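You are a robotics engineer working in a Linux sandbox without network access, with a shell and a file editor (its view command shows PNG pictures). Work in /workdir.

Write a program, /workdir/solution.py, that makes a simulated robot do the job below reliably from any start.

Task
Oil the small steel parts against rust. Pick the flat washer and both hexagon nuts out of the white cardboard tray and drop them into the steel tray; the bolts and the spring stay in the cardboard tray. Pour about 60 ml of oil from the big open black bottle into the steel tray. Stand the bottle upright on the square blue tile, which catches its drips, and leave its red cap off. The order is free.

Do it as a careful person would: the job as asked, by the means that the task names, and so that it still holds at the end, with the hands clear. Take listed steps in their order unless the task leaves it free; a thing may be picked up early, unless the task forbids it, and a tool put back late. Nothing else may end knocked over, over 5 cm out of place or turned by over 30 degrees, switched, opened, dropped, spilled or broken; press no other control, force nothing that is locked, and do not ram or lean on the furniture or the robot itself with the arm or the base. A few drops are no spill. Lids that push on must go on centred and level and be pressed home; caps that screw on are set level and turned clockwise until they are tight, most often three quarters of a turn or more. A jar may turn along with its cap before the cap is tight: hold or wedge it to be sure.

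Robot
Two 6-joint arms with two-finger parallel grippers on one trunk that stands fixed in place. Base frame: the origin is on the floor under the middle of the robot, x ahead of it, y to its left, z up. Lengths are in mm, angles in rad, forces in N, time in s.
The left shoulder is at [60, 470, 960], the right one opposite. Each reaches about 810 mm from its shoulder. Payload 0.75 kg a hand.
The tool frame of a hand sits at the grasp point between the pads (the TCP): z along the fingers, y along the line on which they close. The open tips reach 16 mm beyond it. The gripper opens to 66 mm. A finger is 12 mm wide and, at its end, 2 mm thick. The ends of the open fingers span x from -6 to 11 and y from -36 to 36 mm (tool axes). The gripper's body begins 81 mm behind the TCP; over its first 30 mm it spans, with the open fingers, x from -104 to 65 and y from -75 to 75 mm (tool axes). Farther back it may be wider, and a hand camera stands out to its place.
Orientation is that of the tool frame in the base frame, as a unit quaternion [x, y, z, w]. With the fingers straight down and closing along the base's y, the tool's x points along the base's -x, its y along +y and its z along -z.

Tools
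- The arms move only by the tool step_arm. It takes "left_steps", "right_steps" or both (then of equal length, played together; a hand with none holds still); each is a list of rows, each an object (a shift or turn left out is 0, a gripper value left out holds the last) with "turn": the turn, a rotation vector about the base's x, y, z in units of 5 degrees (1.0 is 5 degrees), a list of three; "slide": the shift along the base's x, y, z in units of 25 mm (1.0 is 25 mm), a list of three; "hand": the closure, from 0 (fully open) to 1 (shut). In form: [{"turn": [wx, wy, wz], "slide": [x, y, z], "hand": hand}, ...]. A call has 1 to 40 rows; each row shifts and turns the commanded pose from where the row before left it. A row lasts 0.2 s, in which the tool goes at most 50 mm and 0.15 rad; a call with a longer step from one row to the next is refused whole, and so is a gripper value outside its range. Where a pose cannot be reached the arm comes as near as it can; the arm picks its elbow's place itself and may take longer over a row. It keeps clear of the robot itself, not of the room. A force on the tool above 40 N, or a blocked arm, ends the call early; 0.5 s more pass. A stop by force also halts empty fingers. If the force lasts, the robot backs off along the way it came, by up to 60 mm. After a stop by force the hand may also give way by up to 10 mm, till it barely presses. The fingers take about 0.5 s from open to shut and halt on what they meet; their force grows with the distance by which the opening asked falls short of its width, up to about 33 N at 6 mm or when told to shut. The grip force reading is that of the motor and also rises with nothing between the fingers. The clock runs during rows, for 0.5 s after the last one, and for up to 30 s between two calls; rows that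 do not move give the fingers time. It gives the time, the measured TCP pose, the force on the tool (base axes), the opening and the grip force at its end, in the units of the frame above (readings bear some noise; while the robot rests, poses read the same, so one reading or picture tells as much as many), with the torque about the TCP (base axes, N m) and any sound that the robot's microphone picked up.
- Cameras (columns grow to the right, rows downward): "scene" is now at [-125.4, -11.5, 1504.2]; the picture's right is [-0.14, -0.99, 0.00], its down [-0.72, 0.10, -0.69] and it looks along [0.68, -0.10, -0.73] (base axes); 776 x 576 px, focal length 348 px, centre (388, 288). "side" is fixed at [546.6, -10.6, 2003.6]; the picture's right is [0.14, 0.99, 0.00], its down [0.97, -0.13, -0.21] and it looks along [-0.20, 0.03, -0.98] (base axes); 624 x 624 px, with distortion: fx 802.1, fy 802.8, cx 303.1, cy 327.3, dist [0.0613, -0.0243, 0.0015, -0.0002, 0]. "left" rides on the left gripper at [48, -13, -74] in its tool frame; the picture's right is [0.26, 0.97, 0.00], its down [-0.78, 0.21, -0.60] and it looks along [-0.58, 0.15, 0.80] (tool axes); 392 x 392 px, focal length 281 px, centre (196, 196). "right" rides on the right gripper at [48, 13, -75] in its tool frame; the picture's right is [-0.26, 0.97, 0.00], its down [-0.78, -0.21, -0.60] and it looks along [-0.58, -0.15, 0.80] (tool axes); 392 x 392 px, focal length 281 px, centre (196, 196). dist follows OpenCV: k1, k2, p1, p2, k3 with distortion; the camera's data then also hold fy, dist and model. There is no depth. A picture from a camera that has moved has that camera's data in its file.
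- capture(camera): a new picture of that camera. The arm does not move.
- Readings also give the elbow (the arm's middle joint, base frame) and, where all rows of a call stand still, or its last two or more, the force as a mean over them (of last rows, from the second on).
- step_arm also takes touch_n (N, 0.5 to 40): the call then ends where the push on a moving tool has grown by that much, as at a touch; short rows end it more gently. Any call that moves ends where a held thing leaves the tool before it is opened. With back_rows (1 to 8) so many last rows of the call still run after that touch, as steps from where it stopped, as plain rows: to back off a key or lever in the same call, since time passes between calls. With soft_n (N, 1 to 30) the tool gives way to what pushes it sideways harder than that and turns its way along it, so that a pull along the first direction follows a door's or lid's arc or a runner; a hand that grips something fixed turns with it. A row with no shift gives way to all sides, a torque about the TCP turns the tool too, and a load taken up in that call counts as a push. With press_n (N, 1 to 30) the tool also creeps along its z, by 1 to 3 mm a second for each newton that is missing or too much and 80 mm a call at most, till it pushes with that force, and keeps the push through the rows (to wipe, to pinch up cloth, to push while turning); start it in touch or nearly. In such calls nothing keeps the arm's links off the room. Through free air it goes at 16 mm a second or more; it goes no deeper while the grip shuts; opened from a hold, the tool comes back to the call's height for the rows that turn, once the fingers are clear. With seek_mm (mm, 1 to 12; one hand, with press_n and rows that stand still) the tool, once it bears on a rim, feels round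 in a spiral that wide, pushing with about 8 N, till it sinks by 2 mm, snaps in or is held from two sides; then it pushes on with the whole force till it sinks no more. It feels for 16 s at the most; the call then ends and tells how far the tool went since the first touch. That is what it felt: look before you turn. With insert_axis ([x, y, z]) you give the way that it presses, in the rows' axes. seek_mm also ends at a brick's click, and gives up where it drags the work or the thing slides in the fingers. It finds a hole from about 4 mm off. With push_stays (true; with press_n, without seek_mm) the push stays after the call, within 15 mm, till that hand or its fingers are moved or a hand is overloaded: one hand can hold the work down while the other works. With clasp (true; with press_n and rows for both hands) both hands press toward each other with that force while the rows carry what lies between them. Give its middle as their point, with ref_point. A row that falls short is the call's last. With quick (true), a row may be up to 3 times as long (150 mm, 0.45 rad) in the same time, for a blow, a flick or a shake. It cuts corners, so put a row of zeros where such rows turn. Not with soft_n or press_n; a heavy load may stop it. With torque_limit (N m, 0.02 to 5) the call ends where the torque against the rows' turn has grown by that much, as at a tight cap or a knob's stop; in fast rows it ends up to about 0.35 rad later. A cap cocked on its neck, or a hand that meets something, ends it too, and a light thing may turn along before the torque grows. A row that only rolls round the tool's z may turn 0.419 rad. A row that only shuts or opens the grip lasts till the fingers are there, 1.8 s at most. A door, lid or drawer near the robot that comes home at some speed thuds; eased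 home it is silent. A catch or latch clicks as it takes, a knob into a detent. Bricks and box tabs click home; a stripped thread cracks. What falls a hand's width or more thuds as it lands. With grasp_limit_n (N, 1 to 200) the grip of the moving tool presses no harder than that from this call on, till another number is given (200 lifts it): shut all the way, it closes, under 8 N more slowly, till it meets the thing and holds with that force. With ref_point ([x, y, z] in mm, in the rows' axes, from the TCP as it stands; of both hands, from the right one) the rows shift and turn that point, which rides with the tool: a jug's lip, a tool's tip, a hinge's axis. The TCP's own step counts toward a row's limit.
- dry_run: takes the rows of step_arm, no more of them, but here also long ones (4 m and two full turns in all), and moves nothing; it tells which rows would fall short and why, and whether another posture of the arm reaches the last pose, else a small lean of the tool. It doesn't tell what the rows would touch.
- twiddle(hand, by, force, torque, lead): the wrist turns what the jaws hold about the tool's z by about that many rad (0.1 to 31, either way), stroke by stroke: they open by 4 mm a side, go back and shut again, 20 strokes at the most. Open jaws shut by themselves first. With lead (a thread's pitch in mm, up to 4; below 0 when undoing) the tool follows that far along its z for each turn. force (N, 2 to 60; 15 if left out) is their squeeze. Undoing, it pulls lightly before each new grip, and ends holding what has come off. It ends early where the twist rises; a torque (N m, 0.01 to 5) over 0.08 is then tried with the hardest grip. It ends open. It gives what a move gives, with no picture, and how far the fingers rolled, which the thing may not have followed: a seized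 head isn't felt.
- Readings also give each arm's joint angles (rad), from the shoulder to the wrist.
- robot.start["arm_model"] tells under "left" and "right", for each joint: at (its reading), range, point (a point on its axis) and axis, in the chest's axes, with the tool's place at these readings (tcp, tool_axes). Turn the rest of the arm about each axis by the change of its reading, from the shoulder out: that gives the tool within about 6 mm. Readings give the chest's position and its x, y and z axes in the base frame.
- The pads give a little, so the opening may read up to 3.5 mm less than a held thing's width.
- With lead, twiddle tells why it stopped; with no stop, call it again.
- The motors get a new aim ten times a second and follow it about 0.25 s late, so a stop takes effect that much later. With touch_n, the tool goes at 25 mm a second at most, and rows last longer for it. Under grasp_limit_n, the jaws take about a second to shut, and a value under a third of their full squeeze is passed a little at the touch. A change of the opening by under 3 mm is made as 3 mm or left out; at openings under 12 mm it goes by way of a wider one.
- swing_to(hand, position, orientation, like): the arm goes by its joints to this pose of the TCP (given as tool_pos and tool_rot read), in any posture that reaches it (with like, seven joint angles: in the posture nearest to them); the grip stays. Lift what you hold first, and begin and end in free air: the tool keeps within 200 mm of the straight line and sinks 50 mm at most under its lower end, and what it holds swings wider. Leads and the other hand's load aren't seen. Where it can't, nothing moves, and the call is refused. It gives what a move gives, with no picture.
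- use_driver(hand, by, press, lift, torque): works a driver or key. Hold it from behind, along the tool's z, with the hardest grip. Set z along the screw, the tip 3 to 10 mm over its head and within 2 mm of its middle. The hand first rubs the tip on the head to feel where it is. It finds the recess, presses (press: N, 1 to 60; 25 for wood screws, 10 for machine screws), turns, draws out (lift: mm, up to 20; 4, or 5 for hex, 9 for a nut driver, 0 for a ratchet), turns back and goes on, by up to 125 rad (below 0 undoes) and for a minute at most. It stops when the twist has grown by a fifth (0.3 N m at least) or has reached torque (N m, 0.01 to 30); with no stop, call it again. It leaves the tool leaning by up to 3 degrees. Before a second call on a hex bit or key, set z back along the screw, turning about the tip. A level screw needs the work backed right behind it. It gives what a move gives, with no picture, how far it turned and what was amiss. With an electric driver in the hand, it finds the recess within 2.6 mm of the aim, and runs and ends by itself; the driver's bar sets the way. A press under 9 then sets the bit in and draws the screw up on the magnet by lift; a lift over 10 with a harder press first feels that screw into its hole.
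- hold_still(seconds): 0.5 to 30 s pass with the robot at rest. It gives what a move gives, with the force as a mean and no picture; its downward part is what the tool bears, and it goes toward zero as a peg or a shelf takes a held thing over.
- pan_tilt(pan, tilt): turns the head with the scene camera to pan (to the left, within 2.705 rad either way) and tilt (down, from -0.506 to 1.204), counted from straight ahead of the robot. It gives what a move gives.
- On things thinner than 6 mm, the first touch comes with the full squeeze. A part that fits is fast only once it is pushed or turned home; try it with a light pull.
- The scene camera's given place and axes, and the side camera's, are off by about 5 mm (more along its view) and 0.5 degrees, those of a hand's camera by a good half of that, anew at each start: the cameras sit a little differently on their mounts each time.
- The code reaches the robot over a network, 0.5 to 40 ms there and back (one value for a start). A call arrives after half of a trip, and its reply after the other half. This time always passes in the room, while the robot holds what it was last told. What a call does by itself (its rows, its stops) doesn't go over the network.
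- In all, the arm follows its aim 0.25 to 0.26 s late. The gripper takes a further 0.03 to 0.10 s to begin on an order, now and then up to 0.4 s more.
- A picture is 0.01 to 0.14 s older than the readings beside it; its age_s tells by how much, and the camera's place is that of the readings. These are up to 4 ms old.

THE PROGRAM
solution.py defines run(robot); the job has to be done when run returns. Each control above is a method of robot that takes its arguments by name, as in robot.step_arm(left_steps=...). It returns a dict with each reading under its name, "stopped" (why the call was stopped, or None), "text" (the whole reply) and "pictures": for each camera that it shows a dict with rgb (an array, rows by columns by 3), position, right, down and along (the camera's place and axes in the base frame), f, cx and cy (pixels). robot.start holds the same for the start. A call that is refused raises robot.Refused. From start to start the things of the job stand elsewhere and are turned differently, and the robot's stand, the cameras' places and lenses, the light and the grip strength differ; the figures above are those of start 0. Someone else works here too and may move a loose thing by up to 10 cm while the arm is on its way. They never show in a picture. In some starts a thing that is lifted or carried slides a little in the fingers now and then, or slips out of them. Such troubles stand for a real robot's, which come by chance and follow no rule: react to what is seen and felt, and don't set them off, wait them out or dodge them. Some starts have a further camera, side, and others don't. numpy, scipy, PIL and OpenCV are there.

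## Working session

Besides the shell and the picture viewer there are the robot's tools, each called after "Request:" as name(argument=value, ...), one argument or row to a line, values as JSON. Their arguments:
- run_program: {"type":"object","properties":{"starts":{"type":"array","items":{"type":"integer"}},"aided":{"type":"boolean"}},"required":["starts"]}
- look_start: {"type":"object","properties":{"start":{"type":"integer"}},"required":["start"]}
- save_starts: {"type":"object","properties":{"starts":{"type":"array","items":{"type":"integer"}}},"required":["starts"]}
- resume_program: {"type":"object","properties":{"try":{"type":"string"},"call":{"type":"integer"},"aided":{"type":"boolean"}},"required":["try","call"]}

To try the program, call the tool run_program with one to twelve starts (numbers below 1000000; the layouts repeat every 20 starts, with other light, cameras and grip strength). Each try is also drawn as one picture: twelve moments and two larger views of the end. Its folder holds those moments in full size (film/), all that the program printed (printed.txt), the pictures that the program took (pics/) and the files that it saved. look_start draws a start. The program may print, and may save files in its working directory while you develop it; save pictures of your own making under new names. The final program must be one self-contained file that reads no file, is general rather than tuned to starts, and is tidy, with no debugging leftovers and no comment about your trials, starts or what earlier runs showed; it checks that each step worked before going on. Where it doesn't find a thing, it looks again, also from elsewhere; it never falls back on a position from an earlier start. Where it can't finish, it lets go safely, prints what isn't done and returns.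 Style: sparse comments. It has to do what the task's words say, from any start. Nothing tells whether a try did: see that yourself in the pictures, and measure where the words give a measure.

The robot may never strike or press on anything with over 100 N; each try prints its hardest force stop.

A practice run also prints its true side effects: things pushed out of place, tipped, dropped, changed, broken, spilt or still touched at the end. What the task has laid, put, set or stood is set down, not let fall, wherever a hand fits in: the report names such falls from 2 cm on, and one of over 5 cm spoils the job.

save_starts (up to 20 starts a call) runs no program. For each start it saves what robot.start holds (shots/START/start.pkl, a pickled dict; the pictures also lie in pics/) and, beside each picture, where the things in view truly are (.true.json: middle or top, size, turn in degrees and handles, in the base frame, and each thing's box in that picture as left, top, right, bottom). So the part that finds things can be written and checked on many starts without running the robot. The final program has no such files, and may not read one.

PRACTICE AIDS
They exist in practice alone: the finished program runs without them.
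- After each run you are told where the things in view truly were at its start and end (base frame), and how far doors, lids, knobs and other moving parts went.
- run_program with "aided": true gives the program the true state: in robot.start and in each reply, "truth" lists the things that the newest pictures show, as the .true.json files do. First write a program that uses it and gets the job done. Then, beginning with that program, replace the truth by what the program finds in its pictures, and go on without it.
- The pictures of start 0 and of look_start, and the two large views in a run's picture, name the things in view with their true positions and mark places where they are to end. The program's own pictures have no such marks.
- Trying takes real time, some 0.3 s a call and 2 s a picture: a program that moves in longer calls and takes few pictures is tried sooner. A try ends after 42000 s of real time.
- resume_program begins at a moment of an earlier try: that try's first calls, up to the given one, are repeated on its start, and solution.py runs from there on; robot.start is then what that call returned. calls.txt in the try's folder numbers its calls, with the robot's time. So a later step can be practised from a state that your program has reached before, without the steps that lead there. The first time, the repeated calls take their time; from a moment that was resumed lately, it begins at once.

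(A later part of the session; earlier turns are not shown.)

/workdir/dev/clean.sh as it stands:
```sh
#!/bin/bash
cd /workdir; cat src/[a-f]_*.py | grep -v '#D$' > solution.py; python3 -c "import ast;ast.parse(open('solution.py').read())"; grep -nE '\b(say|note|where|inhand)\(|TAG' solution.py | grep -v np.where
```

Request:
resume_program(
  try="023_start100",
  call=332,
)

```text
start 100: the program ran to its end; ended at 475 s after 10 calls; force stops 0; side effects: oil bottle tipped; spilled 118 ml or g; oil bottle is still touched; something was spilt; picture: runs/024_start100/film.png
truly, at the start (base frame, mm): M10 washer middle [370.0, 179.0, 915.0], turned -83.0 degrees; steel parts tray middle [540.0, 130.0, 973.0], turned 180.0 degrees; M10 nut middle [347.0, 101.0, 918.0], turned -85.0 degrees; M10 nut middle [363.0, 209.0, 918.0], turned -86.0 degrees; motor oil bottle middle [543.0, -85.0, 1021.0], turned -148.0 degrees; wall tile middle [367.0, -124.0, 914.0], turned 12.0 degrees; front catch of the bit case middle [417.0, 388.0, 1166.0], turned to -0.0 degrees (shut 0.0, open 80.0); M8 x 40 bolt middle [337.0, 193.0, 921.0], turned -80.0 degrees; M8 x 40 bolt middle [345.0, 139.0, 921.0], turned -80.0 degrees; 30 mm spring middle [369.0, 143.0, 921.0], turned -88.0 degrees; cardboard parts tray middle [380.0, 130.0, 930.0], turned -84.0 degrees; bit case lid middle [500.0, 359.0, 1033.0], turned to -0.0 degrees (shut 0.0, open 88.0); M6 x 20 bolt middle [349.0, 70.0, 920.0], turned -81.0 degrees; M8 x 30 bolt middle [503.0, 179.0, 962.0], turned 177.0 degrees; lid middle [450.0, 310.0, 921.0], turned -180.0 degrees; rear catch of the bit case middle [583.0, 388.0, 1166.0], turned to -0.0 degrees (shut 0.0, open 80.0)
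truly, at the end (base frame, mm): M10 washer middle [487.0, 137.0, 955.0], turned -80.0 degrees; steel parts tray middle [536.0, 130.0, 972.0], turned 180.0 degrees; M10 nut middle [449.0, 161.0, 958.0], turned -82.0 degrees; M10 nut middle [453.0, 138.0, 958.0], turned -99.0 degrees; motor oil bottle middle [465.0, -106.0, 1196.0], turned -135.0 degrees; wall tile middle [367.0, -124.0, 914.0], turned 12.0 degrees; front catch of the bit case middle [417.0, 388.0, 1166.0], turned to -0.0 degrees (shut 0.0, open 80.0); bit case lid middle [500.0, 359.0, 1033.0], turned to -0.0 degrees (shut 0.0, open 88.0); M8 x 30 bolt middle [500.0, 179.0, 961.0], turned 177.0 degrees; 42 mm ball bearing middle [544.0, 163.0, 960.0], turned 177.0 degrees; rear catch of the bit case middle [583.0, 388.0, 1166.0], turned to -0.0 degrees (shut 0.0, open 80.0); lid middle [450.0, 310.0, 921.0], turned -180.0 degrees; bit case middle [500.0, 424.0, 1052.0], turned -90.0 degrees; cardboard parts tray middle [380.0, 129.0, 930.0], turned -84.0 degrees; 30 mm spring middle [369.0, 134.0, 921.0], turned -88.0 degrees; M8 x 40 bolt middle [336.0, 192.0, 921.0], turned -80.0 degrees
truly, parts that move: front catch of the bit case turns from 0 (shut) to 80 (open) degrees: -0 at the start, -0 to -0 on the way, -0 at the end; bit case lid turns from 0 (shut) to 88 (open) degrees: -0 at the start, -0 to -0 on the way, -0 at the end; rear catch of the bit case turns from 0 (shut) to 80 (open) degrees: -0 at the start, -0 to -0 on the way, -0 at the end; far bench drawer slides from 0 (shut) to 416 (open) mm: 0 at the start, 0 to 0 on the way, 0 at the end; stickered bench drawer slides from 0 (shut) to 416 (open) mm: 0 at the start, 0 to 0 on the way, 0 at the end
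```

Request:
resume_program(
  try="023_start100",
  call=225,
)

```text
start 100: the program ran to its end; ended at 419 s after 10 calls; force stops 0; side effects: oil bottle tipped; spilled 182 ml or g; oil bottle is still touched; something was spilt; picture: runs/025_start100/film.png
truly, at the start (base frame, mm): M10 washer middle [370.0, 179.0, 915.0], turned -83.0 degrees; steel parts tray middle [540.0, 130.0, 973.0], turned 180.0 degrees; M10 nut middle [347.0, 101.0, 918.0], turned -85.0 degrees; M10 nut middle [363.0, 209.0, 918.0], turned -86.0 degrees; motor oil bottle middle [543.0, -85.0, 1021.0], turned -148.0 degrees; wall tile middle [367.0, -124.0, 914.0], turned 12.0 degrees; front catch of the bit case middle [417.0, 388.0, 1166.0], turned to -0.0 degrees (shut 0.0, open 80.0); M8 x 40 bolt middle [337.0, 193.0, 921.0], turned -80.0 degrees; M8 x 40 bolt middle [345.0, 139.0, 921.0], turned -80.0 degrees; 30 mm spring middle [369.0, 143.0, 921.0], turned -88.0 degrees; cardboard parts tray middle [380.0, 130.0, 930.0], turned -84.0 degrees; bit case lid middle [500.0, 359.0, 1033.0], turned to -0.0 degrees (shut 0.0, open 88.0); M6 x 20 bolt middle [349.0, 70.0, 920.0], turned -81.0 degrees; M8 x 30 bolt middle [503.0, 179.0, 962.0], turned 177.0 degrees; lid middle [450.0, 310.0, 921.0], turned -180.0 degrees; rear catch of the bit case middle [583.0, 388.0, 1166.0], turned to -0.0 degrees (shut 0.0, open 80.0)
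truly, at the end (base frame, mm): M10 washer middle [489.0, 137.0, 955.0], turned -80.0 degrees; steel parts tray middle [538.0, 130.0, 973.0], turned 180.0 degrees; M10 nut middle [451.0, 161.0, 958.0], turned -82.0 degrees; M10 nut middle [454.0, 138.0, 958.0], turned -99.0 degrees; motor oil bottle middle [465.0, -110.0, 1197.0], turned -136.0 degrees; wall tile middle [367.0, -124.0, 914.0], turned 12.0 degrees; front catch of the bit case middle [417.0, 388.0, 1166.0], turned to -0.0 degrees (shut 0.0, open 80.0); bit case lid middle [500.0, 359.0, 1033.0], turned to -0.0 degrees (shut 0.0, open 88.0); M8 x 30 bolt middle [502.0, 179.0, 961.0], turned 177.0 degrees; 42 mm ball bearing middle [545.0, 163.0, 960.0], turned 177.0 degrees; rear catch of the bit case middle [583.0, 388.0, 1166.0], turned to -0.0 degrees (shut 0.0, open 80.0); lid middle [450.0, 310.0, 921.0], turned -180.0 degrees; bit case middle [500.0, 424.0, 1052.0], turned -90.0 degrees; cardboard parts tray middle [380.0, 129.0, 930.0], turned -84.0 degrees; 30 mm spring middle [370.0, 134.0, 921.0], turned -88.0 degrees; M8 x 40 bolt middle [337.0, 191.0, 921.0], turned -80.0 degrees
truly, parts that move: front catch of the bit case turns from 0 (shut) to 80 (open) degrees: -0 at the start, -0 to -0 on the way, -0 at the end; bit case lid turns from 0 (shut) to 88 (open) degrees: -0 at the start, -0 to -0 on the way, -0 at the end; rear catch of the bit case turns from 0 (shut) to 80 (open) degrees: -0 at the start, -0 to -0 on the way, -0 at the end; far bench drawer slides from 0 (shut) to 416 (open) mm: 0 at the start, 0 to 0 on the way, 0 at the end; stickered bench drawer slides from 0 (shut) to 416 (open) mm: 0 at the start, 0 to 0 on the way, 0 at the end
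```

Request:
resume_program(
  try="023_start110",
  call=333,
)

```text
start 110: the program ran to its end; ended at 484 s after 10 calls; force stops 0; side effects: oil bottle tipped; spilled 119 ml or g; oil bottle is still touched; something was spilt; picture: runs/026_start110/film.png
truly, at the start (base frame, mm): M10 washer middle [320.0, 129.0, 915.0], turned -83.0 degrees; steel parts tray middle [490.0, 80.0, 973.0], turned 180.0 degrees; M10 nut middle [297.0, 51.0, 918.0], turned -85.0 degrees; M10 nut middle [313.0, 159.0, 918.0], turned -86.0 degrees; motor oil bottle middle [492.0, -115.0, 1021.0], turned -74.0 degrees; wall tile middle [319.0, -251.0, 914.0], turned 179.0 degrees; front catch of the bit case middle [367.0, 338.0, 1166.0], turned to -0.0 degrees (shut 0.0, open 80.0); M8 x 40 bolt middle [287.0, 143.0, 921.0], turned -80.0 degrees; M8 x 40 bolt middle [295.0, 89.0, 921.0], turned -80.0 degrees; 30 mm spring middle [319.0, 93.0, 921.0], turned -88.0 degrees; cardboard parts tray middle [330.0, 80.0, 930.0], turned -84.0 degrees; bit case lid middle [450.0, 309.0, 1033.0], turned to -0.0 degrees (shut 0.0, open 88.0); M6 x 20 bolt middle [299.0, 20.0, 920.0], turned -81.0 degrees; planter trough middle [548.0, -470.0, 985.0], turned -90.0 degrees; M8 x 30 bolt middle [453.0, 129.0, 962.0], turned 177.0 degrees; lid middle [400.0, 260.0, 921.0], turned -180.0 degrees
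truly, at the end (base frame, mm): M10 washer middle [439.0, 88.0, 955.0], turned -74.0 degrees; steel parts tray middle [486.0, 80.0, 972.0], turned 180.0 degrees; M10 nut middle [401.0, 114.0, 958.0], turned -81.0 degrees; M10 nut middle [405.0, 82.0, 958.0], turned -105.0 degrees; motor oil bottle middle [413.0, -158.0, 1187.0], turned -132.0 degrees; wall tile middle [319.0, -251.0, 914.0], turned 179.0 degrees; front catch of the bit case middle [367.0, 338.0, 1166.0], turned to -0.0 degrees (shut 0.0, open 80.0); bit case lid middle [450.0, 309.0, 1033.0], turned to -0.0 degrees (shut 0.0, open 88.0); M8 x 30 bolt middle [450.0, 129.0, 961.0], turned 177.0 degrees; 42 mm ball bearing middle [494.0, 113.0, 960.0], turned 177.0 degrees; rear catch of the bit case middle [533.0, 338.0, 1166.0], turned to -0.0 degrees (shut 0.0, open 80.0); lid middle [400.0, 260.0, 921.0], turned -180.0 degrees; bit case middle [450.0, 374.0, 1052.0], turned -90.0 degrees; cardboard parts tray middle [330.0, 78.0, 930.0], turned -84.0 degrees; 30 mm spring middle [320.0, 84.0, 921.0], turned -86.0 degrees; M8 x 40 bolt middle [287.0, 141.0, 921.0], turned -80.0 degrees
truly, parts that move: front catch of the bit case turns from 0 (shut) to 80 (open) degrees: -0 at the start, -0 to -0 on the way, -0 at the end; bit case lid turns from 0 (shut) to 88 (open) degrees: -0 at the start, -0 to -0 on the way, -0 at the end; rear catch of the bit case turns from 0 (shut) to 80 (open) degrees: -0 at the start, -0 to -0 on the way, -0 at the end; far bench drawer slides from 0 (shut) to 416 (open) mm: 0 at the start, 0 to 0 on the way, 0 at the end; stickered bench drawer slides from 0 (shut) to 416 (open) mm: 0 at the start, 0 to 0 on the way, 0 at the end
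```

Request:
resume_program(
  try="023_start110",
  call=226,
)

```text
start 110: the program ran to its end; ended at 429 s after 10 calls; force stops 0; side effects: oil bottle tipped; spilled 181 ml or g; oil bottle is still touched; something was spilt; picture: runs/027_start110/film.png
truly, at the start (base frame, mm): M10 washer middle [320.0, 129.0, 915.0], turned -83.0 degrees; steel parts tray middle [490.0, 80.0, 973.0], turned 180.0 degrees; M10 nut middle [297.0, 51.0, 918.0], turned -85.0 degrees; M10 nut middle [313.0, 159.0, 918.0], turned -86.0 degrees; motor oil bottle middle [492.0, -115.0, 1021.0], turned -74.0 degrees; wall tile middle [319.0, -251.0, 914.0], turned 179.0 degrees; front catch of the bit case middle [367.0, 338.0, 1166.0], turned to -0.0 degrees (shut 0.0, open 80.0); M8 x 40 bolt middle [287.0, 143.0, 921.0], turned -80.0 degrees; M8 x 40 bolt middle [295.0, 89.0, 921.0], turned -80.0 degrees; 30 mm spring middle [319.0, 93.0, 921.0], turned -88.0 degrees; cardboard parts tray middle [330.0, 80.0, 930.0], turned -84.0 degrees; bit case lid middle [450.0, 309.0, 1033.0], turned to -0.0 degrees (shut 0.0, open 88.0); M6 x 20 bolt middle [299.0, 20.0, 920.0], turned -81.0 degrees; planter trough middle [548.0, -470.0, 985.0], turned -90.0 degrees; M8 x 30 bolt middle [453.0, 129.0, 962.0], turned 177.0 degrees; lid middle [400.0, 260.0, 921.0], turned -180.0 degrees
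truly, at the end (base frame, mm): M10 washer middle [440.0, 88.0, 955.0], turned -74.0 degrees; steel parts tray middle [487.0, 80.0, 973.0], turned -180.0 degrees; M10 nut middle [402.0, 114.0, 958.0], turned -81.0 degrees; M10 nut middle [406.0, 82.0, 958.0], turned -105.0 degrees; motor oil bottle middle [415.0, -162.0, 1187.0], turned -133.0 degrees; wall tile middle [319.0, -251.0, 914.0], turned 179.0 degrees; front catch of the bit case middle [367.0, 338.0, 1166.0], turned to -0.0 degrees (shut 0.0, open 80.0); bit case lid middle [450.0, 309.0, 1033.0], turned to -0.0 degrees (shut 0.0, open 88.0); M8 x 30 bolt middle [451.0, 129.0, 961.0], turned 177.0 degrees; 42 mm ball bearing middle [495.0, 113.0, 960.0], turned 177.0 degrees; rear catch of the bit case middle [533.0, 338.0, 1166.0], turned to -0.0 degrees (shut 0.0, open 80.0); lid middle [400.0, 260.0, 921.0], turned -180.0 degrees; bit case middle [450.0, 374.0, 1052.0], turned -90.0 degrees; cardboard parts tray middle [331.0, 77.0, 930.0], turned -84.0 degrees; 30 mm spring middle [321.0, 84.0, 921.0], turned -86.0 degrees; M8 x 40 bolt middle [287.0, 141.0, 921.0], turned -80.0 degrees
truly, parts that move: front catch of the bit case turns from 0 (shut) to 80 (open) degrees: -0 at the start, -0 to -0 on the way, -0 at the end; bit case lid turns from 0 (shut) to 88 (open) degrees: -0 at the start, -0 to -0 on the way, -0 at the end; rear catch of the bit case turns from 0 (shut) to 80 (open) degrees: -0 at the start, -0 to -0 on the way, -0 at the end; far bench drawer slides from 0 (shut) to 416 (open) mm: 0 at the start, 0 to 0 on the way, 0 at the end; stickered bench drawer slides from 0 (shut) to 416 (open) mm: 0 at the start, 0 to 0 on the way, 0 at the end
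```

```bash
cd /workdir && dev/clean.sh; cmp solution.py dev/solution_v1.py && echo same
```

```text
same
```

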